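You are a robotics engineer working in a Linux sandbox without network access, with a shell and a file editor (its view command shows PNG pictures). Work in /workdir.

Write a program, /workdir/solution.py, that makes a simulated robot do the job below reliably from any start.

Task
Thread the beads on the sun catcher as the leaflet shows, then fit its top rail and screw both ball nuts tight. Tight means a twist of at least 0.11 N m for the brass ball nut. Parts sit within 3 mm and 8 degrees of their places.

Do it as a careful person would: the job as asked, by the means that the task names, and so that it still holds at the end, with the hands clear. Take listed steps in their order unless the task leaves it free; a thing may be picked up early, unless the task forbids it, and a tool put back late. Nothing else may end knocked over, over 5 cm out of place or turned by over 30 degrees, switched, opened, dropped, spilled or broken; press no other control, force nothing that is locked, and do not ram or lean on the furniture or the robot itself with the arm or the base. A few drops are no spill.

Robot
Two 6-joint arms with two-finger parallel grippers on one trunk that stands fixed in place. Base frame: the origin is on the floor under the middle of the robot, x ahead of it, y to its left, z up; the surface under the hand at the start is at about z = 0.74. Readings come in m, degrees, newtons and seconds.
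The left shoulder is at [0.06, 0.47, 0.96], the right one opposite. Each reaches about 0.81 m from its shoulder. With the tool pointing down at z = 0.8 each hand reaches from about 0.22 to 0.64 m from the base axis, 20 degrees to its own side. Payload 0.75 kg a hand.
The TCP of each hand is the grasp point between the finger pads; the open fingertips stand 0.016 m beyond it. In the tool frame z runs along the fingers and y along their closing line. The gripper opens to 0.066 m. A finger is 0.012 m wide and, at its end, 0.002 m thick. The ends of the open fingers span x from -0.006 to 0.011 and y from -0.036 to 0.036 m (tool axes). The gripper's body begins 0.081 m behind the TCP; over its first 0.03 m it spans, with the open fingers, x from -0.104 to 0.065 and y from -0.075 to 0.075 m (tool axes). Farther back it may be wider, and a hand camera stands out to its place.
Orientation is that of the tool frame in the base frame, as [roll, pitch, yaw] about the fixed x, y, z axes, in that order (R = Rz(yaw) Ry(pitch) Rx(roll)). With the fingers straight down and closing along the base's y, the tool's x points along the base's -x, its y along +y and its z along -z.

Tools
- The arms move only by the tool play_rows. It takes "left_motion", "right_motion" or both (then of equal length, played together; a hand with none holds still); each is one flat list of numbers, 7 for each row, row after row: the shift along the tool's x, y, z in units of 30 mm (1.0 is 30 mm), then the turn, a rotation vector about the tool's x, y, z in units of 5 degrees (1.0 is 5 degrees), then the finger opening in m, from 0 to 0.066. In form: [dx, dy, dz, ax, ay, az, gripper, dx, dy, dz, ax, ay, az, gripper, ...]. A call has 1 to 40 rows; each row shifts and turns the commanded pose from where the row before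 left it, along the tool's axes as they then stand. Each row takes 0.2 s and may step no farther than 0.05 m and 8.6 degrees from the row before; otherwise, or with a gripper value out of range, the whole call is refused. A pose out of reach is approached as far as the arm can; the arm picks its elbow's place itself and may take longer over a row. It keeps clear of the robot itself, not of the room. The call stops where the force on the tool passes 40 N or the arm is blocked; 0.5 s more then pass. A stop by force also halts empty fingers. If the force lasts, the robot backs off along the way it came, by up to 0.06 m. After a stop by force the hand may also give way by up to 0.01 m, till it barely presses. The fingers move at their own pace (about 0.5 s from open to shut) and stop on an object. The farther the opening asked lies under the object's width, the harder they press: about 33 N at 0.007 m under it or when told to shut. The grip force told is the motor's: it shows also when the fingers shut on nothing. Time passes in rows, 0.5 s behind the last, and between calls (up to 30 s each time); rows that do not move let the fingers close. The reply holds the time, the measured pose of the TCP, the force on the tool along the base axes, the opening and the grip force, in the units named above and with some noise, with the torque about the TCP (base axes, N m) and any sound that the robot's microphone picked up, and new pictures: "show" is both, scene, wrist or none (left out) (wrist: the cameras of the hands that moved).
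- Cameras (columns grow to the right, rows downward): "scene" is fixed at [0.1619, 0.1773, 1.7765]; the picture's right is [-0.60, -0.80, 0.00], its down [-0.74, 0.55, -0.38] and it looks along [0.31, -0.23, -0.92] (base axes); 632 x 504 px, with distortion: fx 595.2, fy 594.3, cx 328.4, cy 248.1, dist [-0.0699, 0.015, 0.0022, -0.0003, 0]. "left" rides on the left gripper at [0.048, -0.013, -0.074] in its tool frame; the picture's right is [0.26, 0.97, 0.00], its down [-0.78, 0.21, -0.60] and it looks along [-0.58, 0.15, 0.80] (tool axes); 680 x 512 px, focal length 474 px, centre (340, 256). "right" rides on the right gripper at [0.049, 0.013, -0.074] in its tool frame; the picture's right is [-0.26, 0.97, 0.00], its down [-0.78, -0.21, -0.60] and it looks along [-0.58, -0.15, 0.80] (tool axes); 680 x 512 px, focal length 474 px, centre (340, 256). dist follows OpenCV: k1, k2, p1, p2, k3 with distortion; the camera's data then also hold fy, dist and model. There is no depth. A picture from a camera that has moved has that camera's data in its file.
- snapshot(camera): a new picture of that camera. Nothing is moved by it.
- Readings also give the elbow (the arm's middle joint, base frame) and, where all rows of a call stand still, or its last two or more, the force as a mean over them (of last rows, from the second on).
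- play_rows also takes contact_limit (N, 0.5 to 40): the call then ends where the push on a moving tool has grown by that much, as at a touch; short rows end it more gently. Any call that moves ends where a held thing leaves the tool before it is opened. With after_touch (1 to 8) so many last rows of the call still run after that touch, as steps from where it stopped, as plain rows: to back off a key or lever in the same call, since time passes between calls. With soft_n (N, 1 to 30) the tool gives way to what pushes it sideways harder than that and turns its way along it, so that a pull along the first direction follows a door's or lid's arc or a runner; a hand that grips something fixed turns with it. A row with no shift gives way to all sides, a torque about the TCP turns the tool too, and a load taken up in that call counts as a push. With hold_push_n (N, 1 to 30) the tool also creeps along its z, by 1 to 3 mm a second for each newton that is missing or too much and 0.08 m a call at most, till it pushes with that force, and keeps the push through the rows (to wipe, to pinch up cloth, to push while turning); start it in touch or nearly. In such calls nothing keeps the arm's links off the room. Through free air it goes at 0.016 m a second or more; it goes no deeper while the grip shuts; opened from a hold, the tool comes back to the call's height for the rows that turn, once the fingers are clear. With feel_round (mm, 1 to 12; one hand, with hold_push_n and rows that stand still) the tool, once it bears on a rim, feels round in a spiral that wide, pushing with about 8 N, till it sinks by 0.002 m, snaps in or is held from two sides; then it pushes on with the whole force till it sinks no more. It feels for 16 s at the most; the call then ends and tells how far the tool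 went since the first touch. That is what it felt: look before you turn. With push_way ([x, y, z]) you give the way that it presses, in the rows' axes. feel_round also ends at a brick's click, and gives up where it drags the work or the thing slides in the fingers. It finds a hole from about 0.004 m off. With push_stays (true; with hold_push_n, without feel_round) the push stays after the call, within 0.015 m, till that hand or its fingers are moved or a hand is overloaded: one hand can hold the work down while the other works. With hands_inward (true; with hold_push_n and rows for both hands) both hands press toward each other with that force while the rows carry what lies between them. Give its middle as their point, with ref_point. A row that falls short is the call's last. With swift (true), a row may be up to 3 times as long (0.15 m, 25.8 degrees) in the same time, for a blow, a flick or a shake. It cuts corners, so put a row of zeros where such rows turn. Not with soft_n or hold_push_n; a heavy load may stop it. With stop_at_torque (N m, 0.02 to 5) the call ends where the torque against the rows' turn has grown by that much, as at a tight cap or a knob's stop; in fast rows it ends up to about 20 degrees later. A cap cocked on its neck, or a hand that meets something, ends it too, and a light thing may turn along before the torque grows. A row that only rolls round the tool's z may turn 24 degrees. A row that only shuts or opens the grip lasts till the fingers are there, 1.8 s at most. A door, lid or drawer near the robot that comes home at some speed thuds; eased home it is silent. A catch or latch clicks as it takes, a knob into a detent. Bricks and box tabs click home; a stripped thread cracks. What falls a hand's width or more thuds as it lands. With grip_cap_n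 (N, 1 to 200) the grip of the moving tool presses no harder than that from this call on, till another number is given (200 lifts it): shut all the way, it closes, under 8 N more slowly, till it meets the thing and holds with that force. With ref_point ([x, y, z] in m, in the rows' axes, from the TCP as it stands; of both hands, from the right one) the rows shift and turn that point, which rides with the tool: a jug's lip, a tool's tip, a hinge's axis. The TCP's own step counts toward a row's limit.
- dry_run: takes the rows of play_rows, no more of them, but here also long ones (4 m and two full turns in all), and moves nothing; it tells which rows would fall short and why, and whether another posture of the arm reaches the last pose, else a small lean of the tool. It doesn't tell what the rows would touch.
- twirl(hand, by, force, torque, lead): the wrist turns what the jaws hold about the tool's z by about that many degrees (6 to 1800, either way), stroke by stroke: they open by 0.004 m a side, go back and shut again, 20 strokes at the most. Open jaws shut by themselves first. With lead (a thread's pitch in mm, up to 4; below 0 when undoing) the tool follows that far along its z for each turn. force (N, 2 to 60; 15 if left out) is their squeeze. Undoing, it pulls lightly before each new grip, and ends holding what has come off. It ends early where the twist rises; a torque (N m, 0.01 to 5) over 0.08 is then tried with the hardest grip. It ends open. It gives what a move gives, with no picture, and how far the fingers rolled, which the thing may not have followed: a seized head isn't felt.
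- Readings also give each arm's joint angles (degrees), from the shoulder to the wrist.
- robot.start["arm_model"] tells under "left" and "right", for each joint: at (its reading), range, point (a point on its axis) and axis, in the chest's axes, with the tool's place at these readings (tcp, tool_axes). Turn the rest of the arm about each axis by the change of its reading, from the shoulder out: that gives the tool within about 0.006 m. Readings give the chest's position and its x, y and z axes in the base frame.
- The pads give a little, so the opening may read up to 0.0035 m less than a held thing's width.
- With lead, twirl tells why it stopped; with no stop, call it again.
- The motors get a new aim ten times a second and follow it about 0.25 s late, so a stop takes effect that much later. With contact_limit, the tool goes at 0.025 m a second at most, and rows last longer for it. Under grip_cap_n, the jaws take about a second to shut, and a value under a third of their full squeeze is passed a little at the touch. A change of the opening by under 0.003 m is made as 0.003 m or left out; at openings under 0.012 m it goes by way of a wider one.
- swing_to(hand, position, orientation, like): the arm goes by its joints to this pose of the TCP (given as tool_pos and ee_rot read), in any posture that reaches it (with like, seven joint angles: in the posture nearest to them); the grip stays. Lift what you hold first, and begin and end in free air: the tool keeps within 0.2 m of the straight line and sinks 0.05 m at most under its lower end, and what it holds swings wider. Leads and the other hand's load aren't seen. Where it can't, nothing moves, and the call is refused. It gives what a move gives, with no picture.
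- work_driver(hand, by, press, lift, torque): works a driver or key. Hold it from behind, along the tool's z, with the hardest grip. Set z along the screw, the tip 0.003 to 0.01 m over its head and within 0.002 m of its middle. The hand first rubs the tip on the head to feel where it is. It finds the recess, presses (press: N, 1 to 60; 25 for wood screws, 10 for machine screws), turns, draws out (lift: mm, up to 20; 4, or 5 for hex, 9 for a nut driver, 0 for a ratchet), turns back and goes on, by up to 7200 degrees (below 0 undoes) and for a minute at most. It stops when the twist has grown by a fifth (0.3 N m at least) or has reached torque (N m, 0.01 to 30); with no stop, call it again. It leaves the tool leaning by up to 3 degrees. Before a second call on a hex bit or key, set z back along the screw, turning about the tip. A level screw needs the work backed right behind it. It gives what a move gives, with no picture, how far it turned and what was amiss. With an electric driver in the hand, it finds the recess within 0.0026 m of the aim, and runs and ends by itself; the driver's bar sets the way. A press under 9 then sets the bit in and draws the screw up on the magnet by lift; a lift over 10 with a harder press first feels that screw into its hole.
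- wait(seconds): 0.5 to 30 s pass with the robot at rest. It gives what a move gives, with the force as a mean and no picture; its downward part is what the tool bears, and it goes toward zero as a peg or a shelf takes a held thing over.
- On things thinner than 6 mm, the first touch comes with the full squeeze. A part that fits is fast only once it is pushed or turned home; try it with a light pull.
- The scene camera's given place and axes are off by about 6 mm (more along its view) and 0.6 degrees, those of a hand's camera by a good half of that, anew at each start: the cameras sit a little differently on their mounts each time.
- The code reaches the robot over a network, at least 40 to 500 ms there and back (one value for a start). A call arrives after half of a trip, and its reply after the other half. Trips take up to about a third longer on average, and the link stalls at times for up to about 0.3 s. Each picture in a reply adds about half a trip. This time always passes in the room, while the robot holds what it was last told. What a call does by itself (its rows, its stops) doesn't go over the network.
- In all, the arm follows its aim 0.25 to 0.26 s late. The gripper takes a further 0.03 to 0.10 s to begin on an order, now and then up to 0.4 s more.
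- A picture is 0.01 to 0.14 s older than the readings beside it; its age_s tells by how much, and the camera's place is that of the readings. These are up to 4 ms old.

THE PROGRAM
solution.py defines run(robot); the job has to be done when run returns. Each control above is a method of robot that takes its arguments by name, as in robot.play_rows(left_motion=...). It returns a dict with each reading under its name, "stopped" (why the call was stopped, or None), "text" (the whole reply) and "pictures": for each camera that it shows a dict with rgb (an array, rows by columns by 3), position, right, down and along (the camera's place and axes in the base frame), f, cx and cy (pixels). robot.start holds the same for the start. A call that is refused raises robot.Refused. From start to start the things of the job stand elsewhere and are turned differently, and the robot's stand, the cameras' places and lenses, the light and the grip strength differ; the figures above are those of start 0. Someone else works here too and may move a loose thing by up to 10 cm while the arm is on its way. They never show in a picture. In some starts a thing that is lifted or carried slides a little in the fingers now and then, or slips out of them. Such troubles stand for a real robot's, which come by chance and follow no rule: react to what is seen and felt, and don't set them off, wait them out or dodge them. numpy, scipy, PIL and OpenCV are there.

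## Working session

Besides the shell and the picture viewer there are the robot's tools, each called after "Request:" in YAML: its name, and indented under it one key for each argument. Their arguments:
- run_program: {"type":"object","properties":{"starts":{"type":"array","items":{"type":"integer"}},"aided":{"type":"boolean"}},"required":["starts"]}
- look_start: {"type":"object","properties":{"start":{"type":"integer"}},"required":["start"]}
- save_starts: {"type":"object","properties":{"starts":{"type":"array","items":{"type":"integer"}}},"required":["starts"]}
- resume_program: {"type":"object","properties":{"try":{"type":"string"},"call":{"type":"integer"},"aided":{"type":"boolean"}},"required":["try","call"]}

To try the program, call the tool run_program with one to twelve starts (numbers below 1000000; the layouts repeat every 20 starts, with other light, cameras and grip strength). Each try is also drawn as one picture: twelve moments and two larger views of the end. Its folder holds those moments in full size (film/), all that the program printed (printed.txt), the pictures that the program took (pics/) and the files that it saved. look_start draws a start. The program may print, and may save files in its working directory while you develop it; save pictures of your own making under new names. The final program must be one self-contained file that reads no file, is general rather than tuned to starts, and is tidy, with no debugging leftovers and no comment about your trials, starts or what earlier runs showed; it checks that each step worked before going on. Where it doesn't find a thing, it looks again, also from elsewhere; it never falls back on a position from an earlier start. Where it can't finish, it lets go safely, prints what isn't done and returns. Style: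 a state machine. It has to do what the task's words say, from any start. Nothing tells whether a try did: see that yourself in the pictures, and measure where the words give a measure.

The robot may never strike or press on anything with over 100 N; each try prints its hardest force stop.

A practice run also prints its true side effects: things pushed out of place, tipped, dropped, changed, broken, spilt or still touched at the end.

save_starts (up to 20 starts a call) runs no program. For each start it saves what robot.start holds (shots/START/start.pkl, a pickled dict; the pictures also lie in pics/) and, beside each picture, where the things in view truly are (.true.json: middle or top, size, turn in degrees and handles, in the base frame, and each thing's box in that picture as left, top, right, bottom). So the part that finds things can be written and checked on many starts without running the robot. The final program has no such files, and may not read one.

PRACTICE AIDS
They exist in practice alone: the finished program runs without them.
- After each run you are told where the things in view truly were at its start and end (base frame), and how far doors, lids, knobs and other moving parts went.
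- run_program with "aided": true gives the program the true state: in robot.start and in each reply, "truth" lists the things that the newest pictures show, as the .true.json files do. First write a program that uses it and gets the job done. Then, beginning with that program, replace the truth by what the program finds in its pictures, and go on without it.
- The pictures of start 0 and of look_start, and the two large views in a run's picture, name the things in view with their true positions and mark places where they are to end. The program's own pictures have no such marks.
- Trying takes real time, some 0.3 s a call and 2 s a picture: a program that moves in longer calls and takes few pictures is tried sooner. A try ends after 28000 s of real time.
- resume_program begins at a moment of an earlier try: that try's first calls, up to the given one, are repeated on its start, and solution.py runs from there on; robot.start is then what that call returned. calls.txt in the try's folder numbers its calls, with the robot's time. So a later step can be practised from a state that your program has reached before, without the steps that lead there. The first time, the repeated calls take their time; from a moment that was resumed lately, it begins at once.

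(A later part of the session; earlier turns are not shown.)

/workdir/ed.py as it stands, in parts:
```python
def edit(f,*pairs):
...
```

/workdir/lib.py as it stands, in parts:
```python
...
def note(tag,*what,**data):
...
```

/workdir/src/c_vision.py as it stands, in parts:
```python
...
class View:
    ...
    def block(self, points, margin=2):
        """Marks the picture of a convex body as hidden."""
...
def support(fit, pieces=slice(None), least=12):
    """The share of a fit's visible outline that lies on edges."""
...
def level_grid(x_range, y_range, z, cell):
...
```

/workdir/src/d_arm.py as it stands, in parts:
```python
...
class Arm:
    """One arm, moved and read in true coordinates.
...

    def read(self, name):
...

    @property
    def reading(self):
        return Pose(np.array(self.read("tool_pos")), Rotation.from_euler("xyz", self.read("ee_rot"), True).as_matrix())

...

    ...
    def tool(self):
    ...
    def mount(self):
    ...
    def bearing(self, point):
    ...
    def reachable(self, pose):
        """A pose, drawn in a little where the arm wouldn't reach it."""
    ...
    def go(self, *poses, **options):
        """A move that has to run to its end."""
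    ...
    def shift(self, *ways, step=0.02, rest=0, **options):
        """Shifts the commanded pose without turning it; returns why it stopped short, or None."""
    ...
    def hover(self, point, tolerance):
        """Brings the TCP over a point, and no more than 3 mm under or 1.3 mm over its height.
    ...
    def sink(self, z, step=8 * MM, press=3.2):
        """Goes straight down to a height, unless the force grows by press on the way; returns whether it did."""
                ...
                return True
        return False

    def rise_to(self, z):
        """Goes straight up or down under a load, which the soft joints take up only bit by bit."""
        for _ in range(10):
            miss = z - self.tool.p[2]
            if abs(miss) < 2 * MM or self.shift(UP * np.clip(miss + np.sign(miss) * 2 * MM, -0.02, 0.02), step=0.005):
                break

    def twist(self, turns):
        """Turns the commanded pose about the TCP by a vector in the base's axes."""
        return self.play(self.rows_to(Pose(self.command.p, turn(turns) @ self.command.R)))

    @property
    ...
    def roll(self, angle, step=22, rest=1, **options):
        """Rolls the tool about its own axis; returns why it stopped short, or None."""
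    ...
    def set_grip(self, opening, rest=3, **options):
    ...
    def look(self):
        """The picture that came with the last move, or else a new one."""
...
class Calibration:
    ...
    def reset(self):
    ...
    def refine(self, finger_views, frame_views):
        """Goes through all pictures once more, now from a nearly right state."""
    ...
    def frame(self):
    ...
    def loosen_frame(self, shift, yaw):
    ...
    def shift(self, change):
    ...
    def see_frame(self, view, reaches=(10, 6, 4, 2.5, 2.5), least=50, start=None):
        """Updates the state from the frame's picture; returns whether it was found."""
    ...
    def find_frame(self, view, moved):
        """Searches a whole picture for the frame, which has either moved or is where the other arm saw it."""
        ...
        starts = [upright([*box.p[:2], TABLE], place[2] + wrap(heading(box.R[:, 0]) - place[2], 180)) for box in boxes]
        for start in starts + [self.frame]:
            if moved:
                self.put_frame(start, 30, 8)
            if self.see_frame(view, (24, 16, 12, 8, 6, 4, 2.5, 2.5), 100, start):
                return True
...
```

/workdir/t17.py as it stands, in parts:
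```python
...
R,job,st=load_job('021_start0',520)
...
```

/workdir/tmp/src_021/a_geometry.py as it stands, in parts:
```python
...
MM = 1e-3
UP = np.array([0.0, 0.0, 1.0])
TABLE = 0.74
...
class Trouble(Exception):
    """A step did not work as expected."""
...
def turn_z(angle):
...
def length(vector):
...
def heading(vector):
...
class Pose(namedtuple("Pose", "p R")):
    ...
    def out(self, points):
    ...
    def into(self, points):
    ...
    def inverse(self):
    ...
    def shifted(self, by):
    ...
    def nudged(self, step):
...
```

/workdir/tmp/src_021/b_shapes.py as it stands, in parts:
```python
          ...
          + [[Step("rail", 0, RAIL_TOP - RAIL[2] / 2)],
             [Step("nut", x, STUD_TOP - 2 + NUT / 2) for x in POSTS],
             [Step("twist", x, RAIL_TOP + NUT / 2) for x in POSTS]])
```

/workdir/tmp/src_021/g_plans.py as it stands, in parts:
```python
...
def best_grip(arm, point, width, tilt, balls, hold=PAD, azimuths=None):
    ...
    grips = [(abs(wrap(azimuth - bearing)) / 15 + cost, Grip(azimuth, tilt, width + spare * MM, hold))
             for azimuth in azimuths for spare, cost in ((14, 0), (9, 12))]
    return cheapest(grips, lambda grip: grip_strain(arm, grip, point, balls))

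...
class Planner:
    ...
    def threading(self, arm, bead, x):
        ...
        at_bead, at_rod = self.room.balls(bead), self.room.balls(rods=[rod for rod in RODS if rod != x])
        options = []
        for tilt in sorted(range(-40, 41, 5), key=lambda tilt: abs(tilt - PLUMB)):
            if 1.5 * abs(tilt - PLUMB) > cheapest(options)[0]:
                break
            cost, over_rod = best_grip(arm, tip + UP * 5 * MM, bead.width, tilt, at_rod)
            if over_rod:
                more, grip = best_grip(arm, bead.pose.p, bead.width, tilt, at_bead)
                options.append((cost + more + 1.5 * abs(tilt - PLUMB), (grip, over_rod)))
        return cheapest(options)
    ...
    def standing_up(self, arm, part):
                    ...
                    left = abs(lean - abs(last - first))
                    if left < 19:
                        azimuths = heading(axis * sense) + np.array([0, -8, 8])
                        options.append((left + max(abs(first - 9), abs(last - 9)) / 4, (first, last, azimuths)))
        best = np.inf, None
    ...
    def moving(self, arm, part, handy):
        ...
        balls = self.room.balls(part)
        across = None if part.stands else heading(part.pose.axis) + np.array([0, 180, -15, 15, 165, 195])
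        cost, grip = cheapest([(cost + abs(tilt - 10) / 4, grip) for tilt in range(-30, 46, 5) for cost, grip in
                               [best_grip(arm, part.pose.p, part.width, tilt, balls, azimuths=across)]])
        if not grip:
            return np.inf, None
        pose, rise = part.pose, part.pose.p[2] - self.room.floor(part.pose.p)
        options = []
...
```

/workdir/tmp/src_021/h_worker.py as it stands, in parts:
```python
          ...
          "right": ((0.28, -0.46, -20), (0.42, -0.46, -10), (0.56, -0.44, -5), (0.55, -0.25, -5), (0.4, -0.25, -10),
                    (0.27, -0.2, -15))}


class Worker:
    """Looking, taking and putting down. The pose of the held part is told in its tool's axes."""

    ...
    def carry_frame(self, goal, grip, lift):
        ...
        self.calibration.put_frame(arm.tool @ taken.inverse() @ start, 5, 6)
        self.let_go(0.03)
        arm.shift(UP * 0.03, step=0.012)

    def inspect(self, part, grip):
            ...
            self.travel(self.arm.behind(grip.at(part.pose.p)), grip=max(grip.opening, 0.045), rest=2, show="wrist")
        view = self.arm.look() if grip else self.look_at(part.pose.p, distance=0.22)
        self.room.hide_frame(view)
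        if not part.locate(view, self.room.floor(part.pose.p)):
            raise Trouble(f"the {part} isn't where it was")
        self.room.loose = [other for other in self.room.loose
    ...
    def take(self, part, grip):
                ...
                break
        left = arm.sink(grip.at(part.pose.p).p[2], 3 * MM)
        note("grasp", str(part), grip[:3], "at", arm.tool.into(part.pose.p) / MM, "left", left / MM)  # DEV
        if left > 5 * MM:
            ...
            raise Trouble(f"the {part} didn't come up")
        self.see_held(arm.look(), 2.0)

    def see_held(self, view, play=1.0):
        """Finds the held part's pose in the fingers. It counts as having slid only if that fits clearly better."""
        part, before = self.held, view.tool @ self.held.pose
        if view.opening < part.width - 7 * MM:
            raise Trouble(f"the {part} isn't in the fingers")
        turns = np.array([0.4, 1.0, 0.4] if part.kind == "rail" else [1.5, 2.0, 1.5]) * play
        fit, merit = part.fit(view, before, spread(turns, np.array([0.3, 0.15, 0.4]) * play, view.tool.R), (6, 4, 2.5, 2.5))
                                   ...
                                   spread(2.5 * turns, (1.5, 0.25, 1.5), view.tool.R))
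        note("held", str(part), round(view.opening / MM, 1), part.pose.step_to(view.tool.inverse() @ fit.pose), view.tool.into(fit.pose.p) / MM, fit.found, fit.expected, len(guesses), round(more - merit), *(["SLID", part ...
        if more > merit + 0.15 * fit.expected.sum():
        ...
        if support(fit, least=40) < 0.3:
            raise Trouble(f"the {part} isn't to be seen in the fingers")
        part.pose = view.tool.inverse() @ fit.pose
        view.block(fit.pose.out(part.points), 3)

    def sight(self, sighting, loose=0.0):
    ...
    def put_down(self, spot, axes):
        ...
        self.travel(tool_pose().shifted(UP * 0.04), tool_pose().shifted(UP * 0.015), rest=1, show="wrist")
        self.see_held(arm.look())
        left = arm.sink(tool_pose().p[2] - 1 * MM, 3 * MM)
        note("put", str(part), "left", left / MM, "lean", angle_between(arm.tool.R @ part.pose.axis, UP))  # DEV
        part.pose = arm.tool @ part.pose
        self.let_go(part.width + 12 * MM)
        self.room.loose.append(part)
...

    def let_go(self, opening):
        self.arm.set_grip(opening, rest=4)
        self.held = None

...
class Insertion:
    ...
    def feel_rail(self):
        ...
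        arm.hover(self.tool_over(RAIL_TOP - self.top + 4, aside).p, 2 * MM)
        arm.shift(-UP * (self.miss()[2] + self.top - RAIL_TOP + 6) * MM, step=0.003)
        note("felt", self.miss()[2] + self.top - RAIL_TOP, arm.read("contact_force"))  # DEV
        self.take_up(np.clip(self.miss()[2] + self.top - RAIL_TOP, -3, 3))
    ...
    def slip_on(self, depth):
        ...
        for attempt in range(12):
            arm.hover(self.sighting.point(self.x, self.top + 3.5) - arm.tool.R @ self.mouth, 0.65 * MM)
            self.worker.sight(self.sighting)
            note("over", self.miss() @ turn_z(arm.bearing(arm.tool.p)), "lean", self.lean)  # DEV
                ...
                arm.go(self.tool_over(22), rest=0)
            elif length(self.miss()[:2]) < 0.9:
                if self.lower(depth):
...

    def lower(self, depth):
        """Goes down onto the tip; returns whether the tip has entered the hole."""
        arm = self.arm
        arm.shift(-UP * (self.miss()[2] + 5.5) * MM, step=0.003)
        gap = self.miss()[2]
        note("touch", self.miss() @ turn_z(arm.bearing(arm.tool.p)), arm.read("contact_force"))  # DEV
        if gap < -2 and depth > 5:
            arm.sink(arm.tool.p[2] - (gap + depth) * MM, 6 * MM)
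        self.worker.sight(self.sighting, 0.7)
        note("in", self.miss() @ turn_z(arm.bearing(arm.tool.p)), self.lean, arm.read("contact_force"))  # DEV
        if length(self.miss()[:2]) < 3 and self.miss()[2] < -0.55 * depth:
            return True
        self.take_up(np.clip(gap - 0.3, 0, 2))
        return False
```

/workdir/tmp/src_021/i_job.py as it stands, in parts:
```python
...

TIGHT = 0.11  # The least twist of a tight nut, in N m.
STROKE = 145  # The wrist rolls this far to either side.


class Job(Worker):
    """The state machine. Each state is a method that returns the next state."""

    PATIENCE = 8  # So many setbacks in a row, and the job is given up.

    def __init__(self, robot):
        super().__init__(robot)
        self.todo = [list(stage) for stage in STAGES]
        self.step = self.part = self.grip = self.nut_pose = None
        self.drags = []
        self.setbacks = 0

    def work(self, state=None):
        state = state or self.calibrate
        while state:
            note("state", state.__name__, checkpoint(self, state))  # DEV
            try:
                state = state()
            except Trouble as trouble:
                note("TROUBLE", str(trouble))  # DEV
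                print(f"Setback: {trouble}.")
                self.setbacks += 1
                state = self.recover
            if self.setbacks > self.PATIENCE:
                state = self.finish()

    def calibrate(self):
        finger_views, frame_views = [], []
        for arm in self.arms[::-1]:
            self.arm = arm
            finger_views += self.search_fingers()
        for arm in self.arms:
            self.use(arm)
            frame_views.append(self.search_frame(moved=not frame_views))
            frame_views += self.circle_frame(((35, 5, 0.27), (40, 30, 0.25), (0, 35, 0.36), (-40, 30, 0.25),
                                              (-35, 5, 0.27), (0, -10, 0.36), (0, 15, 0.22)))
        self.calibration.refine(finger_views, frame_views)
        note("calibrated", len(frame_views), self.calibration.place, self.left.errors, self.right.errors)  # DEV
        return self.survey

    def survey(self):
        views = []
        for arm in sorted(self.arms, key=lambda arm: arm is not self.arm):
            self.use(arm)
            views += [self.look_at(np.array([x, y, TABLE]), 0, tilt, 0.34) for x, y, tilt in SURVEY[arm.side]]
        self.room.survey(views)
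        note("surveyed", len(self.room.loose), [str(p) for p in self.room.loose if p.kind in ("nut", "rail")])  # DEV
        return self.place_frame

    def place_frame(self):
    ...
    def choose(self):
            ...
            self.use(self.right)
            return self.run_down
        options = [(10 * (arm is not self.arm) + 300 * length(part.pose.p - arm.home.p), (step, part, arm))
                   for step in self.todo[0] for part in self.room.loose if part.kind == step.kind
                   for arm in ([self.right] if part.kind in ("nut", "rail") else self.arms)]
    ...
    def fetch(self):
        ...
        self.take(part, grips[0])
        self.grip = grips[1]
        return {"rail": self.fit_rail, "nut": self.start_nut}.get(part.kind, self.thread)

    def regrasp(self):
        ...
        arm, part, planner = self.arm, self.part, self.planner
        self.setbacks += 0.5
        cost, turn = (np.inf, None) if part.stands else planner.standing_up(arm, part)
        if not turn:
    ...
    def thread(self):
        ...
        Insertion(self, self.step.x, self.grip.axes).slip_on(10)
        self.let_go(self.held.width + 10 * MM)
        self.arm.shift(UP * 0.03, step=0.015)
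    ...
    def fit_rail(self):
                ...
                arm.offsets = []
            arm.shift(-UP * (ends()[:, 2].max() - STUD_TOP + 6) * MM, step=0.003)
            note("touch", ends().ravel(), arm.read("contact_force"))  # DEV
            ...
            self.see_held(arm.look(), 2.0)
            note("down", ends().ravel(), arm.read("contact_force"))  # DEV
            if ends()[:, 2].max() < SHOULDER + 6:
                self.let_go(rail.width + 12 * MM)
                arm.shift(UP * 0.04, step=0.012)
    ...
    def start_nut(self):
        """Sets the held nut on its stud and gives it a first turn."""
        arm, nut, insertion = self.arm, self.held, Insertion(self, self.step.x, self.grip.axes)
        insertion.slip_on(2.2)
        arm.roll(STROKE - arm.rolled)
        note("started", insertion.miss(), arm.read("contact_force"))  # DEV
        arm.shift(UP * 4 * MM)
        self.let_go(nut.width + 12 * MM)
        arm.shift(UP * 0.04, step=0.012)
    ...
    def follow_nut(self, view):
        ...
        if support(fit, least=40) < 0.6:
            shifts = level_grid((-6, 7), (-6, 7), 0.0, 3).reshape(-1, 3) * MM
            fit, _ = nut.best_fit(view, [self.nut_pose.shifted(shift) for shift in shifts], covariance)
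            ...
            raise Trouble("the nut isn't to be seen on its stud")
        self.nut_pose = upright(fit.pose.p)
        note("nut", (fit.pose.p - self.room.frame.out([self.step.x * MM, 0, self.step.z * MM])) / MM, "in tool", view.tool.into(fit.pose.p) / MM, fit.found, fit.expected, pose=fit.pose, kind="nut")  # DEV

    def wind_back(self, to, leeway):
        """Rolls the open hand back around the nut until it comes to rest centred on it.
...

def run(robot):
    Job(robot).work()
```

View /workdir/tmp/a.png

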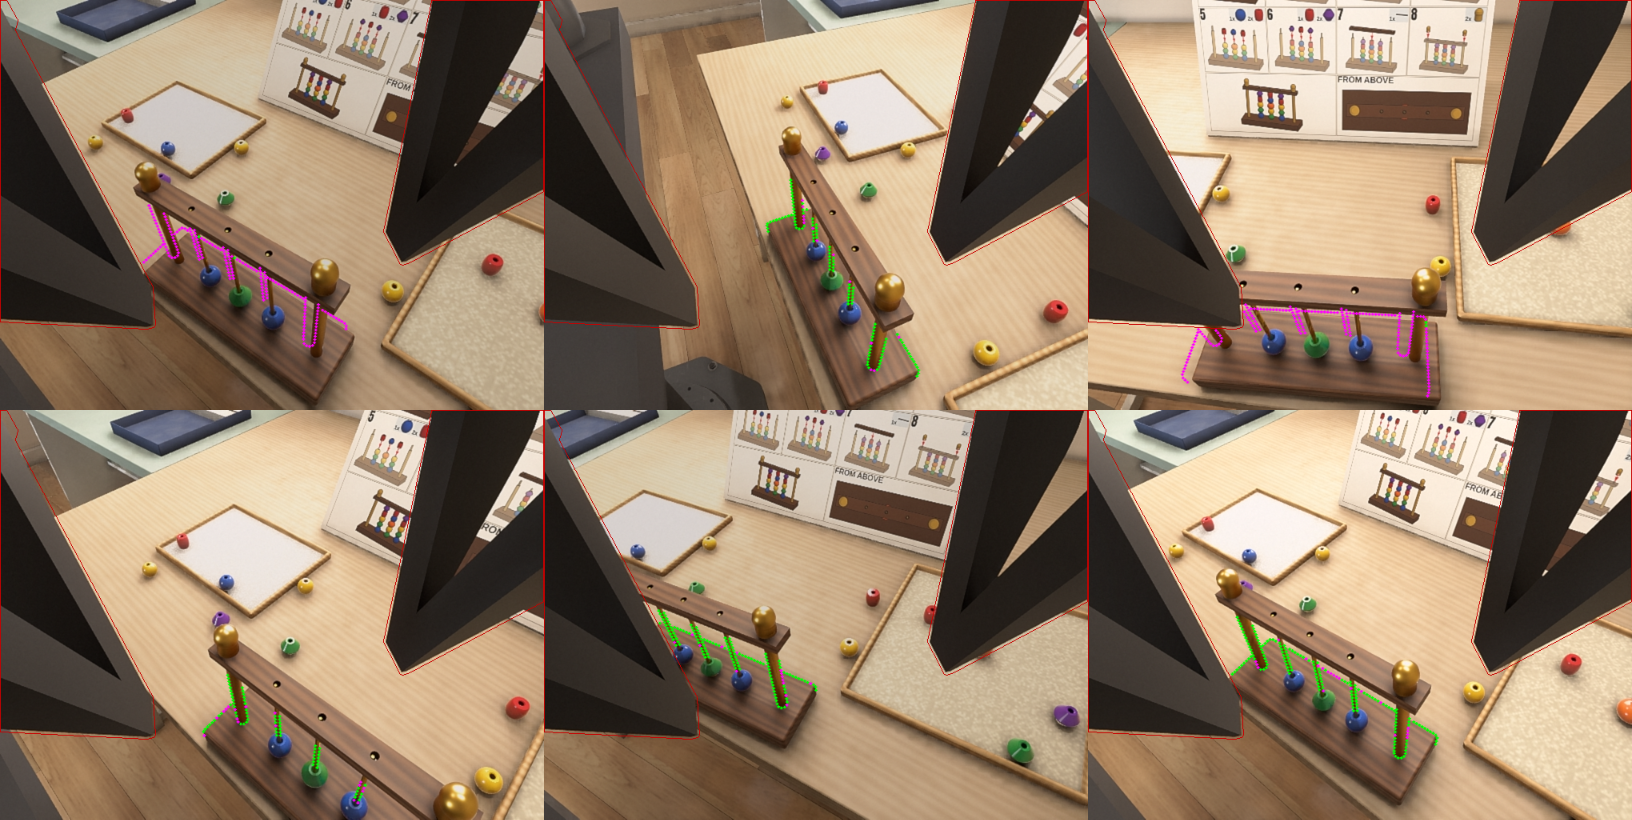

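```bash
cd /workdir && python - <<'E'
from ed import edit
edit('d_arm.py',
 ('''        for start in starts + [self.frame]:
''','''        nearby = sorted(level_grid((-16, 17), (-16, 17), 0.0, 8).reshape(-1, 3), key=length)
        starts += [self.frame.nudged(np.r_[0, 0, yaw, shift]) for yaw in (0, -7, 7) for shift in nearby] * moved
        for start in starts:
'''),('2.5, 2.5), 100, start)','2.5, 2.5), 80, start)'))

edit('e_parts.py',
 ('''    @property
    def balls(self):
        if self.kind == "rail":''','''    def width_across(self, azimuth):
        """Its width for fingers that close at right angles to an azimuth."""
        return np.ptp(self.points @ self.pose.R.T @ turn_z(azimuth)[:, 1])

    @property
    def balls(self):
        if self.kind == "rail":'''))

edit('g_plans.py',
 ('for spare, cost in ((14, 0), (9, 12))]','for spare, cost in ((14, 0), (9, 12), (6, 40))]'),
 ('if left < 19:','if left < 23:'),
 ('options.append((left + max(','options.append((left + 3 * max(left - 17, 0) + max('),
 (('        across = None if part.stands else','        if not grip:\n            return np.inf, None\n        pose, rise'),'''        options = []
        for azimuth in heading(part.pose.axis) + np.arange(0, 360, 15):
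            askew = 0 if part.stands else 40 * abs(np.sin(np.radians(azimuth - heading(part.pose.axis))))
            options += [(askew + abs(tilt - 10) / 4, (part.width_across(azimuth), tilt, balls, PAD, [azimuth]))
                        for tilt in range(-30, 46, 5)]
        _, way = cheapest(options, lambda way: best_grip(arm, part.pose.p, *way)[0])
        grip = way and best_grip(arm, part.pose.p, *way)[1]
'''))

edit('h_worker.py',
 ('''        self.let_go(0.03)
''','''        self.let_go(27 * MM)
'''),
 ('''        left = arm.sink(grip.at(part.pose.p).p[2], 3 * MM)
''','''        arm.sink(grip.at(part.pose.p).p[2])
        left = arm.tool.p[2] - grip.at(part.pose.p).p[2]
'''),
 ('''        self.see_held(arm.look(), 2.0)

''','''        self.check_grip()
        self.see_held(arm.look(), 2.0)

    def check_grip(self):
        if self.arm.opening < self.held.width - 7 * MM:
            raise Trouble(f"the {self.held} isn't in the fingers")

'''),
 ('''        """Finds the held part's pose in the fingers. It counts as having slid only if that fits clearly better."""
''','''        """Finds the held part's pose in the fingers; returns whether it showed.

        It counts as having slid only if that fits clearly better.
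        """
'''),
 ('''        if view.opening < part.width - 7 * MM:
            raise Trouble(f"the {part} isn't in the fingers")
''',''),
 ('merit + 0.15 * fit','merit + 0.3 * fit'),
 ('''            raise Trouble(f"the {part} isn't to be seen in the fingers")
        part.pose = view.tool.inverse() @ fit.pose
        view.block(fit.pose.out(part.points), 3)
''','''            return False
        part.pose = view.tool.inverse() @ fit.pose
        view.block(fit.pose.out(part.points), 3)
        return True

    def watch_held(self, play=1.0):
        """A picture in which the held part has been found."""
        view = self.arm.look()
        self.check_grip()
        if not self.see_held(view, play):
            raise Trouble(f"the {self.held} isn't to be seen in the fingers")
        return view
'''),
 ('''        view = self.arm.look()
        self.see_held(view, 1 + loose)
        sighting.update(view, loose)
''','''        sighting.update(self.watch_held(1 + loose), loose)
'''),
 ('''        self.see_held(arm.look())
        left = arm.sink(tool_pose().p[2] - 1 * MM, 3 * MM)
        note("put", str(part), "left", left / MM,''','''        self.check_grip()
        self.see_held(arm.look())
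        arm.sink(tool_pose().p[2] - 1.5 * MM, 5 * MM, 2.5)
        note("put", str(part), "left", (arm.tool.p - tool_pose().p)[2] / MM,'''),
 ('self.let_go(part.width + 12 * MM)','self.let_go(13 * MM)'),
 ('''    def let_go(self, opening):
        self.arm.set_grip(opening, rest=4)
''','''    def let_go(self, spare):
        self.arm.set_grip(min(self.arm.opening + spare, Arm.WIDE), rest=4)
'''),
 ('''        arm.shift(-UP * (self.miss()[2] + self.top - RAIL_TOP + 6) * MM, step=0.003)
''','''        arm.sink(arm.tool.p[2] - (self.miss()[2] + self.top - RAIL_TOP + 4) * MM, 3 * MM)
'''),
 ('''            arm.hover(self.sighting.point(self.x, self.top + 3.5) - arm.tool.R @ self.mouth, 0.65 * MM)
''','''            drift = turn_z(arm.bearing(arm.tool.p))[:, 0] * DRIFT
            arm.hover(self.sighting.point(self.x, self.top + 3.5) - arm.tool.R @ self.mouth - drift, 0.65 * MM)
'''),
 ('elif length(self.miss()[:2]) < 0.9:','elif length((self.miss() + drift / MM)[:2]) < 0.9:'),
 (('    def lower(self, depth):',None),'''    def lower(self, depth):
        """Goes down onto the tip; returns whether the tip has entered the hole."""
        arm = self.arm
        touched = arm.sink(arm.tool.p[2] - (self.miss()[2] + depth) * MM, 4 * MM)
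        gap = self.miss()[2]
        note("touch", touched, self.miss() @ turn_z(arm.bearing(arm.tool.p)), arm.read("contact_force"))  # DEV
        self.worker.sight(self.sighting, 0.7)
        note("in", self.miss() @ turn_z(arm.bearing(arm.tool.p)), self.lean, arm.read("contact_force"))  # DEV
        if length(self.miss()[:2]) < 3 and self.miss()[2] < (-1.3 if self.part.kind == "nut" else -5.5):
            return True
        if touched:
            self.take_up(np.clip(gap - 0.3, 0, 2))
        return False
'''),
 ('''class Worker:
''','''DRIFT = 0.4 * MM  # Going down, the tool drifts away from its shoulder by about this much.


class Worker:
'''),
 ('''(0.27, -0.2, -15))}


DRIFT''','''(0.27, -0.2, -15))}
DRIFT'''))

edit('b_shapes.py',('STUD_TOP - 2 + NUT / 2','STUD_TOP - 3 + NUT / 2'))

edit('i_job.py',
 (('TIGHT = 0.11','    def calibrate('),'''TIGHT = 0.11  # The least twist of a tight nut, in N m.
STROKE = 145  # The wrist rolls this far to either side.
CLEAR = 0.046  # With this opening the fingers roll round a nut without touching it.


class Job(Worker):
    """The state machine. Each state is a method that returns the next state."""

    PATIENCE = 10  # So many setbacks in a row, and the job is given up.

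    def __init__(self, robot):
        super().__init__(robot)
        self.todo = [list(stage) for stage in STAGES]
        self.step = self.part = self.grip = self.nut_pose = None
        self.calibrated = self.unchecked = False
        self.setbacks = self.surveys = self.strokes = 0
        self.drags, self.snags = [], []

    def work(self, state=None):
        state = state or self.calibrate
        while state:
            note("state", state.__name__, checkpoint(self, state))  # DEV
            try:
                state = state()
            except (Trouble, np.linalg.LinAlgError) as trouble:
                note("TROUBLE", str(trouble))  # DEV
                print(f"Setback: {trouble}.")
                self.setbacks += 1
                state = self.recover if self.setbacks < self.PATIENCE else self.finish
            if self.setbacks > self.PATIENCE + 3:
                state = self.report()

'''),
 ('''        finger_views, frame_views = [], []
''','''        finger_views, frame_views = [], []
        self.calibration.reset()
'''),
 ('''        self.calibration.refine(finger_views, frame_views)
''','''        if min(sum(view.arm is arm for view in frame_views) for arm in self.arms) < 5:
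            raise Trouble("too few pictures show the frame")
        self.calibration.refine(finger_views, frame_views)
        self.calibrated = True
'''),
 (('    def survey(self):','        note("surveyed"'),'''    def survey(self):
        """Looks over the whole table, each time from other sides."""
        views, twist = [], (0, 30, -30)[self.surveys % 3]
        self.surveys += 1
        for arm in sorted(self.arms, key=lambda arm: arm is not self.arm):
            self.use(arm)
            views += [self.look_at(np.array([x, y, TABLE]), twist, tilt, 0.34) for x, y, tilt in SURVEY[arm.side]]
        self.room.survey(views, 0.3 if self.setbacks < 3 else 0.2)
'''),
 ('''            return self.run_down
        options = [(10 * (arm is not self.arm) + 300 * length(part.pose.p - arm.home.p), (step, part, arm))
''','''            self.nut_pose, self.strokes = self.room.frame @ self.part.pose, 0
            return self.reach_nut
        options = [(10 * (arm is not self.arm) + 300 * length(part.pose.p - arm.home.p)
                    + 150 * sum(side == arm.side and length(point - part.pose.p) < 0.015 for side, point in self.snags),
                    (step, part, arm))
'''),
 ('''        self.use(arm)
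        return self.fetch
''','''        self.snags.append((arm.side, self.part.pose.p))
        self.use(arm)
        return self.fetch
'''),
 ('''        self.grip = grips[1]
''','''        self.grip, self.unchecked = grips[1], True
'''),
 ('''        self.setbacks += 0.5
''','''        self.setbacks += 0.4
'''),
 ('self.let_go(self.held.width + 10 * MM)','self.let_go(11 * MM)'),
 ('''                self.see_held(arm.look())
                misses''','''                self.watch_held()
                misses'''),
 (('            arm.shift(-UP * (ends()[:, 2].max() - STUD_TOP + 6)','            note("down"'),'''            arm.sink(tool_over(SHOULDER - STUD_TOP - 1).p[2], 4 * MM, 6.0)
            self.watch_held(2.0)
'''),
 ('self.let_go(rail.width + 12 * MM)','self.let_go(13 * MM)'),
 ('''        arm, nut, insertion = self.arm, self.held, Insertion(self, self.step.x, self.grip.axes)
        insertion.slip_on(2.2)
        arm.roll(STROKE - arm.rolled)
''','''        arm, insertion = self.arm, Insertion(self, self.step.x, self.grip.axes)
        insertion.slip_on(4)
        arm.roll(STROKE - arm.rolled, 12)
'''),
 ('self.let_go(nut.width + 12 * MM)','self.let_go(13 * MM)'),
 ('level_grid((-6, 7), (-6, 7), 0.0, 3)','level_grid((-12, 13), (-12, 13), 0.0, 4)'),
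 ('''        self.nut_pose = upright(fit.pose.p)
''','''        self.nut_pose = upright(fit.pose.p)
        nut.pose = upright([self.step.x * MM, 0, fit.pose.p[2] - TABLE])
'''),
 (('    def wind_back(self, to','def run(robot)'),'''    def reach_nut(self):
        """Brings the open hand down around a started nut."""
        arm = self.arm
        grip = Grip(arm.bearing(self.nut_pose.p) + STROKE - 100, 0, CLEAR, NUT_HOLD)
        self.travel(arm.reachable(grip.at(self.nut_pose.p + UP * 0.045)), grip=CLEAR, rest=2, show="wrist")
        self.follow_nut(arm.look())
        arm.go(grip.at(self.nut_pose.p + UP * 0.04), rest=0)
        arm.hover(grip.at(self.nut_pose.p + UP * 0.022).p, 1.5 * MM)
        arm.sink(grip.at(self.nut_pose.p + UP * 5 * MM).p[2])
        return self.wind_back

    def wind_back(self):
        """Rolls the open hand back around the nut until it comes to rest centred on it.

        Rolling shakes the joints loose, so the hand settles where the command has it; that is what gets corrected.
        """
        arm = self.arm
        self.strokes += 1
        if self.strokes > 20:
            raise Trouble("the nut doesn't get tight")
        arm.set_grip(CLEAR, rest=4, show="wrist")
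        self.follow_nut(arm.look())
        if length((arm.tool.out(NUT_HOLD) - self.nut_pose.p)[:2]) > 7 * MM:
            arm.shift(UP * 0.04, step=0.012)
            return self.reach_nut
        for _ in range(8):
            if arm.rolled < 60 - STROKE:
                arm.roll(100 - STROKE - arm.rolled)
            arm.roll(-STROKE - arm.rolled, show="wrist")
            self.follow_nut(arm.look())
            miss = arm.tool.into(self.nut_pose.p) - NUT_HOLD
            if length(miss) > 0.7 * MM:
                arm.shift(arm.tool.R @ miss * 0.7)
            if np.all(abs(miss) < np.array([1.5, 2.0, 2.5]) * MM):
                return self.run_down
        raise Trouble("the hand doesn't get centred on the nut")

    @property
    def twist(self):
        """The twist on the nut: the torque that is read, less the wrist's own drag."""
        return self.arm.torque - max(np.median(self.drags or [0.06]), 0.03)

    def run_down(self):
        """Turns the nut by one stroke of the wrist, slowly where it may meet the rail."""
        arm = self.arm
        near = self.part.pose.p[2] < (self.step.z + 4) * MM
        arm.set_grip(0.0, rest=6, grip_cap_n=200)
        for _ in range(4):
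            stopped = arm.roll(60, 5.1 if near else 12.1, stop_at_torque=0.08)
            note("stroke", stopped and stopped[:60], arm.rolled, arm.read("moment"), arm.load, arm.opening)  # DEV
            if stopped or self.twist > 0.08:
                return self.tighten
            self.drags.append(arm.torque)
        return self.wind_back

    def tighten(self):
        """Presses the frame down and turns the nut bit by bit until the twist is well over the least."""
        arm, twists = self.arm, []
        before = arm.command.p
        arm.sink(arm.tool.p[2] - 3 * MM, 2 * MM)
        while len(twists) < 11 and not (len(twists) > 4 and max(twists[-4:]) < 0.04):
            arm.roll(4, rest=2)
            twists.append(self.twist)
            if len(twists) > 2 and np.mean(twists[-3:]) > 1.5 * TIGHT:
                note("tight", np.median(self.drags), np.array(twists), arm.load)  # DEV
                self.unchecked = True
                break
        else:  # DEV
            note("not tight", np.median(self.drags), np.array(twists), arm.load)  # DEV
        arm.roll(-1)
        arm.shift(before - arm.command.p)
        if not self.unchecked:
            return self.wind_back
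        arm.set_grip(CLEAR, rest=4)
        arm.shift(UP * 0.04, step=0.012)
        return self.check

    def in_place(self):
        """Looks, if need be from several sides, whether the part of the step sits in its place."""
        step, room = self.step, self.room
        part, pose = Part(step.kind.replace("twist", "nut"), None), upright([step.x * MM, 0, step.z * MM])
        self.calibration.loosen_frame(*((5, 3) if step.kind == "twist" else (1.5, 0.7)))
        for twist in (0, 45, -45):
            view = self.look_at(room.frame.out([step.x * MM / 2, 0, (step.z + 70) * MM / 2]), twist, 10, 0.24)
            if not self.calibration.see_frame(view, (16, 10, 6, 4, 2.5, 2.5), 30):
                note("check: no frame")  # DEV
                if not self.calibration.find_frame(view, moved=True):
                    continue
            fit, _ = part.fit(view, room.frame @ pose, spread(1.5, (0.7, 0.7, 1.5)), (6, 4, 2.5, 2.5))
            note("check", self.calibration.place, (room.frame @ pose).step_to(fit.pose), fit.found, fit.expected, "absent:", part.fit(view, room.frame @ pose.shifted(UP * 0.02), spread(1.5, (0.7, 0.7, 1.5)), (6, 4, 2.5, 2.5))[0].found, pose=fit.pose, kind=part.kind)  # DEV
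            if support(fit, least=25) > 0.45 and abs(fit.pose.p[2] - TABLE - step.z * MM) < (2 if step.kind == "twist" else 3) * MM:
                return True
        return False

    def tick_off(self):
        self.room.mount(self.part, self.step)
        self.todo[0].remove(self.step)
        self.setbacks, self.snags, self.unchecked = 0, [], False

    def check(self):
        """Makes sure of a step before the next one is begun."""
        if not self.in_place():
            raise Trouble(f"the {self.part} isn't in its place")
        self.tick_off()
        return self.choose

    def free_hand(self):
        """Puts a held part back where it came from, or else lets go of whatever is between the fingers."""
        arm = self.arm
        if self.held and arm.opening > self.held.width - 7 * MM:
            arm.shift(UP * 0.03, step=0.01)
            self.put_down(*self.origin)
            self.unchecked = False
        else:
            self.let_go(max(0.012, 0.03 - arm.opening))
            arm.shift(UP * 0.03, step=0.01)

    def recover(self):
        """Frees the hand, finds the frame anew, and sees whether the last step has worked after all."""
        self.free_hand()
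        if not self.calibrated:
            return self.calibrate
        self.search_frame(moved=True)
        self.circle_frame(((35, 25, 0.25), (-35, 25, 0.25)))
        if self.unchecked and self.in_place():
            self.tick_off()
        self.unchecked = False
        return self.survey

    def finish(self):
        """Takes the hands away."""
        self.free_hand()
        self.park()
        return self.report

    def report(self):
        missing = [f"{step.kind} at {step.x} mm" for stage in self.todo for step in stage]
        print("Not done: " + ", ".join(missing) if missing else "The sun catcher is assembled.")


'''))
E
python t17.py | cut -c1-4,200- ; python build.py dev
```

```text
reco
523 ., -90.]), np.float64(-86.0))] True [ 345.77 -100.93  -87.06]
524 oat64(-90.0))] True [ 346.   -101.28  -87.12]
525 0.]), np.float64(54.0))] True [ 345.94 -100.99  -87.07]
526 .float64(-90.0))] True [ 345.03 -101.42  -87.27]
527 [ 245., -200.]), np.float64(-78.0))] True [ 345.93 -101.29  -87.1 ]
530 np.float64(14.0))] True [ 345.7  -101.85  -87.06]
2132 lines
```

Request:
run_program:
  starts: [1,2,5]
  aided: true

```text
start 1: the program ran to its end; ended at 1993 s after 841 calls; force stops 1, the hardest at 55 N; side effects: sc frame is still touched; picture: runs/022_start1/film.png
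truly, at the start (base frame, m): sun catcher frame middle [0.51, -0.047, 0.812], turned -126.0 degrees; big blue round bead middle [0.489, 0.264, 0.755], turned -5.0 degrees; big green bicone bead middle [0.509, 0.121, 0.75], turned 53.0 degrees; big yellow round bead middle [0.388, -0.168, 0.75], turned -111.0 degrees; big red barrel bead middle [0.391, -0.284, 0.755], turned -90.0 degrees; big purple bicone bead middle [0.47, 0.204, 0.755], turned -86.0 degrees; big green bicone bead middle [0.396, -0.357, 0.755], turned 167.0 degrees; big yellow round bead middle [0.491, 0.376, 0.75], turned 14.0 degrees; big orange round bead middle [0.44, -0.286, 0.755], turned -90.0 degrees; big blue round bead middle [0.434, 0.25, 0.755], turned -123.0 degrees; big red barrel bead middle [0.437, -0.243, 0.755], turned 119.0 degrees; big blue round bead middle [0.519, 0.207, 0.755], turned -65.0 degrees; big green bicone bead middle [0.365, 0.259, 0.75], turned 172.0 degrees; big yellow round bead middle [0.398, 0.105, 0.75], turned 108.0 degrees; big red barrel bead middle [0.362, 0.318, 0.75], turned -104.0 degrees; big purple bicone bead middle [0.336, -0.207, 0.75], turned 155.0 degrees
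truly, at the end (base frame, m): sun catcher frame middle [0.222, -0.126, 0.81], turned 95.0 degrees; big blue round bead middle [0.25, -0.083, 0.785], turned 88.0 degrees; big green bicone bead middle [0.234, -0.085, 0.797], turned -43.0 degrees; big yellow round bead middle [0.225, -0.166, 0.809], turned 74.0 degrees; big red barrel bead middle [0.202, -0.087, 0.821], turned -14.0 degrees; big purple bicone bead middle [0.193, -0.168, 0.833], turned 53.0 degrees; big green bicone bead middle [0.241, -0.165, 0.797], turned -106.0 degrees; big yellow round bead middle [0.238, -0.125, 0.797], turned -40.0 degrees; big orange round bead middle [0.222, -0.126, 0.809], turned -14.0 degrees; big blue round bead middle [0.257, -0.163, 0.785], turned -52.0 degrees; big red barrel bead middle [0.19, -0.128, 0.833], turned 166.0 degrees; big blue round bead middle [0.206, -0.127, 0.821], turned -156.0 degrees; big green bicone bead middle [0.254, -0.123, 0.785], turned -127.0 degrees; big yellow round bead middle [0.218, -0.086, 0.809], turned -127.0 degrees; big red barrel bead middle [0.209, -0.167, 0.821], turned -64.0 degrees; big purple bicone bead middle [0.338, -0.199, 0.75], turned 158.0 degrees
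Setback: the frame isn't where it was.
Setback: the right arm stopped: stopped in row 4 (right hand): the force on the tool passed its limit at 55 N (the readings are from after the stop); the commanded pose is now the measured one.
Setback: the frame isn't to be seen.
Setback: the frame isn't to be seen.
Setback: the frame isn't to be seen.
Setback: the frame isn't to be seen.
Setback: the frame isn't to be seen.
Setback: the frame isn't to be seen.
Setback: the frame isn't to be seen.
Setback: the frame isn't to be seen.
Not done: purple at 40 mm, rail at 0 mm, nut at -88 mm, nut at 88 mm, twist at -88 mm, twist at 88 mm
cpu 189 calls 842

start 2: the program ran to its end; ended at 1279 s after 602 calls; force stops 0; side effects: none; picture: runs/022_start2/film.png
truly, at the start (base frame, m): sun catcher frame middle [0.431, -0.149, 0.812], turned 59.0 degrees; big blue round bead middle [0.371, 0.149, 0.75], turned -91.0 degrees; big green bicone bead middle [0.325, 0.017, 0.75], turned 124.0 degrees; big yellow round bead middle [0.413, -0.315, 0.755], turned 115.0 degrees; big red barrel bead middle [0.483, -0.309, 0.755], turned -26.0 degrees; big purple bicone bead middle [0.492, 0.019, 0.75], turned -153.0 degrees; big green bicone bead middle [0.334, -0.324, 0.75], turned 102.0 degrees; big yellow round bead middle [0.499, 0.235, 0.755], turned 83.0 degrees; big orange round bead middle [0.395, -0.37, 0.755], turned 114.0 degrees; big blue round bead middle [0.421, 0.022, 0.75], turned 138.0 degrees; big red barrel bead middle [0.485, -0.405, 0.755], turned -69.0 degrees; big blue round bead middle [0.446, 0.159, 0.755], turned 140.0 degrees; big green bicone bead middle [0.404, 0.242, 0.755], turned -172.0 degrees; big yellow round bead middle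 [0.509, 0.15, 0.755], turned -136.0 degrees; big red barrel bead middle [0.467, 0.236, 0.755], turned -54.0 degrees; big purple bicone bead middle [0.337, -0.503, 0.751], turned 10.0 degrees
truly, at the end (base frame, m): sun catcher frame middle [0.374, -0.137, 0.812], turned 70.0 degrees; big blue round bead middle [0.387, -0.099, 0.772], turned 166.0 degrees; big green bicone bead middle [0.387, -0.099, 0.792], turned 14.0 degrees; big yellow round bead middle [0.374, -0.138, 0.792], turned 167.0 degrees; big red barrel bead middle [0.483, -0.309, 0.755], turned -26.0 degrees; big purple bicone bead middle [0.492, 0.019, 0.75], turned -153.0 degrees; big green bicone bead middle [0.374, -0.138, 0.772], turned -169.0 degrees; big yellow round bead middle [0.5, 0.235, 0.755], turned 83.0 degrees; big orange round bead middle [0.395, -0.37, 0.755], turned 114.0 degrees; big blue round bead middle [0.422, 0.016, 0.75], turned 139.0 degrees; big red barrel bead middle [0.485, -0.405, 0.755], turned -69.0 degrees; big blue round bead middle [0.36, -0.175, 0.772], turned 129.0 degrees; big green bicone bead middle [0.404, 0.242, 0.755], turned -172.0 degrees; big yellow round bead middle [0.509, 0.15, 0.755], turned -136.0 degrees; big red barrel bead middle [0.467, 0.236, 0.755], turned -54.0 degrees; big purple bicone bead middle [0.337, -0.503, 0.751], turned 10.0 degrees
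Setback: the blue bead isn't where it was.
Setback: the left arm stopped: out of reach.
Setback: the frame isn't where it was.
Setback: the fingers don't get down around the green bead.
Setback: the green bead can't be got at.
Setback: the green bead can't be got at.
Setback: the green bead can't be got at.
Setback: the green bead isn't where it was.
Setback: the green bead can't be got at.
Setback: the green bead isn't where it was.
Setback: the green bead can't be got at.
Setback: the green bead can't be got at.
Not done: green at -40 mm, yellow at -40 mm, orange at 0 mm, yellow at 40 mm, red at -40 mm, blue at 0 mm, red at 40 mm, purple at -40 mm, red at 0 mm, purple at 40 mm, rail at 0 mm, nut at -88 mm, nut at 88 mm, twist at -88 mm, twist at 88 mm
cpu 74 calls 603

start 5: the program ran to its end; ended at 1672 s after 812 calls; force stops 0; side effects: none; picture: runs/022_start5/film.png
truly, at the start (base frame, m): sun catcher frame middle [0.379, -0.097, 0.812], turned -162.0 degrees; big blue round bead middle [0.45, 0.198, 0.755], turned 84.0 degrees; big green bicone bead middle [0.358, 0.146, 0.755], turned -58.0 degrees; big yellow round bead middle [0.324, -0.21, 0.75], turned -81.0 degrees; big red barrel bead middle [0.457, -0.33, 0.755], turned -19.0 degrees; big purple bicone bead middle [0.418, 0.131, 0.755], turned -90.0 degrees; big green bicone bead middle [0.359, -0.43, 0.755], turned 180.0 degrees; big yellow round bead middle [0.464, 0.286, 0.755], turned 12.0 degrees; big orange round bead middle [0.408, -0.31, 0.755], turned -17.0 degrees; big blue round bead middle [0.396, 0.194, 0.755], turned 115.0 degrees; big red barrel bead middle [0.333, -0.273, 0.755], turned -148.0 degrees; big blue round bead middle [0.374, 0.044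, 0.75], turned 39.0 degrees; big green bicone bead middle [0.482, 0.33, 0.75], turned 10.0 degrees; big yellow round bead middle [0.455, 0.15, 0.755], turned -6.0 degrees; big red barrel bead middle [0.404, 0.289, 0.755], turned -127.0 degrees; big purple bicone bead middle [0.28, -0.259, 0.75], turned 66.0 degrees
truly, at the end (base frame, m): sun catcher frame middle [0.349, -0.059, 0.812], turned 152.0 degrees; big blue round bead middle [0.384, -0.077, 0.772], turned -60.0 degrees; big green bicone bead middle [0.385, -0.077, 0.792], turned 91.0 degrees; big yellow round bead middle [0.314, -0.04, 0.812], turned -16.0 degrees; big red barrel bead middle [0.349, -0.059, 0.852], turned -42.0 degrees; big purple bicone bead middle [0.384, -0.078, 0.852], turned 156.0 degrees; big green bicone bead middle [0.349, -0.059, 0.772], turned -65.0 degrees; big yellow round bead middle [0.349, -0.058, 0.792], turned 75.0 degrees; big orange round bead middle [0.349, -0.059, 0.812], turned 95.0 degrees; big blue round bead middle [0.314, -0.039, 0.772], turned -27.0 degrees; big red barrel bead middle [0.384, -0.078, 0.832], turned 159.0 degrees; big blue round bead middle [0.349, -0.059, 0.832], turned 162.0 degrees; big green bicone bead middle [0.314, -0.039, 0.792], turned -76.0 degrees; big yellow round bead middle [0.384, -0.078, 0.812], turned 105.0 degrees; big red barrel bead middle [0.314, -0.04, 0.832], turned -40.0 degrees; big purple bicone bead middle [0.314, -0.04, 0.852], turned 54.0 degrees
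Setback: the nut has turned in the fingers.
Setback: the nut isn't where it was.
Setback: the nut isn't where it was.
Setback: the nut isn't where it was.
Setback: the nut isn't where it was.
Setback: the nut isn't where it was.
Setback: the nut isn't where it was.
Setback: the nut isn't where it was.
Not done: nut at 88 mm, twist at -88 mm, twist at 88 mm
cpu 72 calls 813
```

```bash
cd /workdir && cat > ns.sh <<'E'
#!/bin/bash
# ns.sh RUN [from to] [pattern to drop]
awk -v a=${2:-0} -v b=${3:-99999} '{n=substr($1,2)+0; if (n>=a && n<=b) print}' /workdir/runs/$1/notes.txt | grep -v -E "${4:-hover|frame \[|held|track|state|carried}" | cut -c1-${W:-200}
E
chmod +x ns.sh; ./ns.sh 022_start1 | grep -E "chosen|TROUBLE|touch|stopped|check|frame plan|regrasp" | cut -c1-150 | head -90
```

```text
[38 97s] frame plan inf 105.448 ('right', (83.056, 35, 0.022), array([ 0.38, -0.06,  0.74]), -36.374, 0.014)
[79 199s] chosen Step(kind='green', x=0, z=31.9) left [0.37 0.26 0.75]
[113 270s] touch False [-0.17 -0.56 -9.5 ] [0.6, 1.5, 2.2]
[117 281s] check [382.22 -55.07 143.79] [ 0.11  0.05  0.   -0.27 -0.09 -0.25] [38.  0.  3.  0.  0.  0.] [45  0 10  0  0  0] absent: [2. 0. 1. 0. 0. 0.
[117 281s] chosen Step(kind='blue', x=-40, z=31.9) left [0.44 0.25 0.75]
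[146 341s] touch False [ -0.43   0.08 -13.14] [1.2, -2.1, 1.4]
[150 352s] check [382.35 -55.42 143.86] [-0.2  -0.15  0.    0.03 -0.26  0.48] [34.  6.  0.  0.  0.] [42  9  0  0  0] absent: [2. 3. 0. 0. 0.]
[150 352s] chosen Step(kind='blue', x=40, z=31.9) left [0.49 0.26 0.75]
[177 409s] touch False [ 0.06 -0.28 -9.4 ] [0.9, 0.1, 1.2]
[181 419s] check [382.23 -55.6  143.84] [-0.39 -0.08 -0.05  0.72  0.14  0.29] [41.  4.  0.  0.  0.] [47 11  0  0  0] absent: [1. 4. 0. 0. 0.]
[181 419s] chosen Step(kind='yellow', x=0, z=51.7) left [0.49 0.37 0.75]
[233 528s] touch True [ 2.04 -1.01  2.71] [2.1, -2.0, 8.6]
[245 548s] touch False [ -0.07  -0.26 -10.27] [0.6, -0.6, 0.9]
[249 559s] check [379.31 -52.19 143.97] [ 0.06 -0.    0.03  0.43  0.49 -0.63] [34.  5.  0.  0.  0.] [46 10  0  0  0] absent: [4. 0. 0. 0. 0.]
[249 559s] chosen Step(kind='green', x=-40, z=51.7) right [ 0.4  -0.36  0.75]
[274 611s] touch False [ -0.33  -0.93 -11.16] [0.4, 0.5, 0.8]
[278 620s] check [379.3  -52.68 143.93] [-0.17 -0.09  0.06 -0.17  0.06 -0.35] [34.  0.  3.  0.  0.  0.] [45  0 10  0  0  0] absent: [2. 0. 2. 0. 0. 0.
[278 620s] chosen Step(kind='green', x=40, z=51.7) left [0.51 0.12 0.75]
[280 630s] regrasp 36.796 ((-87.792, 0, 0.036), array([0.34, 0.18, 0.75]), -6.485, 50.0)
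[325 730s] touch False [ -0.53   0.33 -10.16] [0.1, 0.1, 1.3]
[329 740s] check [378.9  -51.81 143.95] [ 0.17 -0.24  0.01  0.21 -0.23  0.88] [36.  0.  3.  0.  0.  0.] [48  0 11  0  0  0] absent: [6. 0. 2. 0. 0. 0.
[329 740s] chosen Step(kind='orange', x=0, z=71.5) right [ 0.44 -0.29  0.75]
[363 808s] touch False [ -0.44  -0.53 -10.68] [0.4, 1.1, 1.1]
[367 818s] check [379.64 -52.6  143.9 ] [-0.09 -0.05 -0.    0.04 -0.26 -0.69] [44.  5.  0.  0.  0.] [53 10  0  0  0] absent: [0. 3. 0. 0. 0.]
[367 818s] chosen Step(kind='yellow', x=-40, z=71.5) right [ 0.39 -0.17  0.75]
[394 878s] touch False [ 0.4  -0.4  -9.46] [-0.3, 0.3, 1.2]
[398 888s] check [379.25 -52.74 144.01] [-0.17  0.09 -0.   -0.54  0.3  -0.64] [33.  5.  0.  0.  0.] [46 10  0  0  0] absent: [1. 1. 0. 0. 0.]
[398 888s] chosen Step(kind='yellow', x=40, z=71.5) left [0.4  0.1  0.75]
[431 958s] touch False [ 0.4  -0.37 -9.86] [0.4, 1.1, 1.6]
[435 968s] check [378.91 -52.15 143.89] [ 0.01  0.1   0.01 -0.05 -0.02 -0.07] [34.  4.  0.  0.  0.] [50 11  0  0  0] absent: [8. 0. 0. 0. 0.]
[435 968s] chosen Step(kind='red', x=-40, z=91.3) left [0.37 0.32 0.75]
[472 1044s] touch False [  1.59  -1.55 -11.34] [5.9, -6.6, 1.7]
[476 1056s] check [378.83 -52.36 143.89] [ 0.01 -0.34 -0.01  0.4   0.05  0.62] [38.  6.  0.  0.  0.] [46 10  0  0  0] absent: [9. 1. 0. 0. 0.]
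[476 1056s] chosen Step(kind='red', x=40, z=91.3) right [ 0.4  -0.28  0.75]
[645 1388s] touch False [ -0.99  -0.95 -11.58] [1.2, 2.6, 1.7]
[649 1398s] check [379.65 -53.   144.01] [ 0.26 -0.04 -0.02  0.33 -0.    0.43] [39.  5.  0.  0.  0.] [50 11  0  0  0] absent: [5. 3. 0. 0. 0.]
[649 1398s] chosen Step(kind='blue', x=0, z=91.3) left [0.52 0.21 0.75]
[675 1454s] touch False [ -0.74   0.07 -12.58] [-0.3, 0.4, 1.4]
[679 1465s] check [379.36 -52.37 143.96] [-0.15 -0.   -0.05 -0.   -0.18  0.43] [35.  5.  0.  0.  0.] [48 10  0  0  0] absent: [6. 4. 0. 0. 0.]
[679 1465s] chosen Step(kind='purple', x=-40, z=111.100) left [0.47 0.2  0.75]
[704 1520s] touch False [-0.97 -0.45 -9.8 ] [2.1, -2.7, 0.7]
[708 1532s] check [379.26 -52.32 143.92] [ 0.37  0.22  0.01  0.18 -0.02  0.59] [36.  0.  7.  0.  0.  0.] [46  0 10  0  0  0] absent: [1. 0. 1. 0. 0. 0
[708 1532s] chosen Step(kind='red', x=0, z=111.100) right [ 0.44 -0.24  0.75]
[731 1579s] touch False [ 0.8  -0.04 -9.79] [-0.6, -0.6, 1.7]
[735 1588s] check [379.77 -52.74 143.96] [-0.4   0.13  0.   -0.21 -0.12 -0.69] [39.  5.  0.  0.  0.] [51 11  0  0  0] absent: [3. 0. 0. 0. 0.]
[735 1588s] chosen Step(kind='purple', x=40, z=111.100) right [ 0.34 -0.21  0.75]
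[753 1631s] TROUBLE the frame isn't where it was
[777 1698s] chosen Step(kind='purple', x=40, z=111.100) right [ 0.34 -0.2   0.75]
[782 1719s] stopped stopped in row 4 (right hand): the force on the tool passed its limit at 55 N (the readings are from after the stop); the commande
[782 1719s] TROUBLE the right arm stopped: stopped in row 4 (right hand): the force on the tool passed its limit at 55 N (the readings are from after 
[789 1752s] TROUBLE the frame isn't to be seen
[796 1784s] TROUBLE the frame isn't to be seen
[803 1817s] TROUBLE the frame isn't to be seen
[810 1851s] TROUBLE the frame isn't to be seen
[817 1884s] TROUBLE the frame isn't to be seen
[824 1916s] TROUBLE the frame isn't to be seen
[831 1950s] TROUBLE the frame isn't to be seen
[838 1984s] TROUBLE the frame isn't to be seen
```

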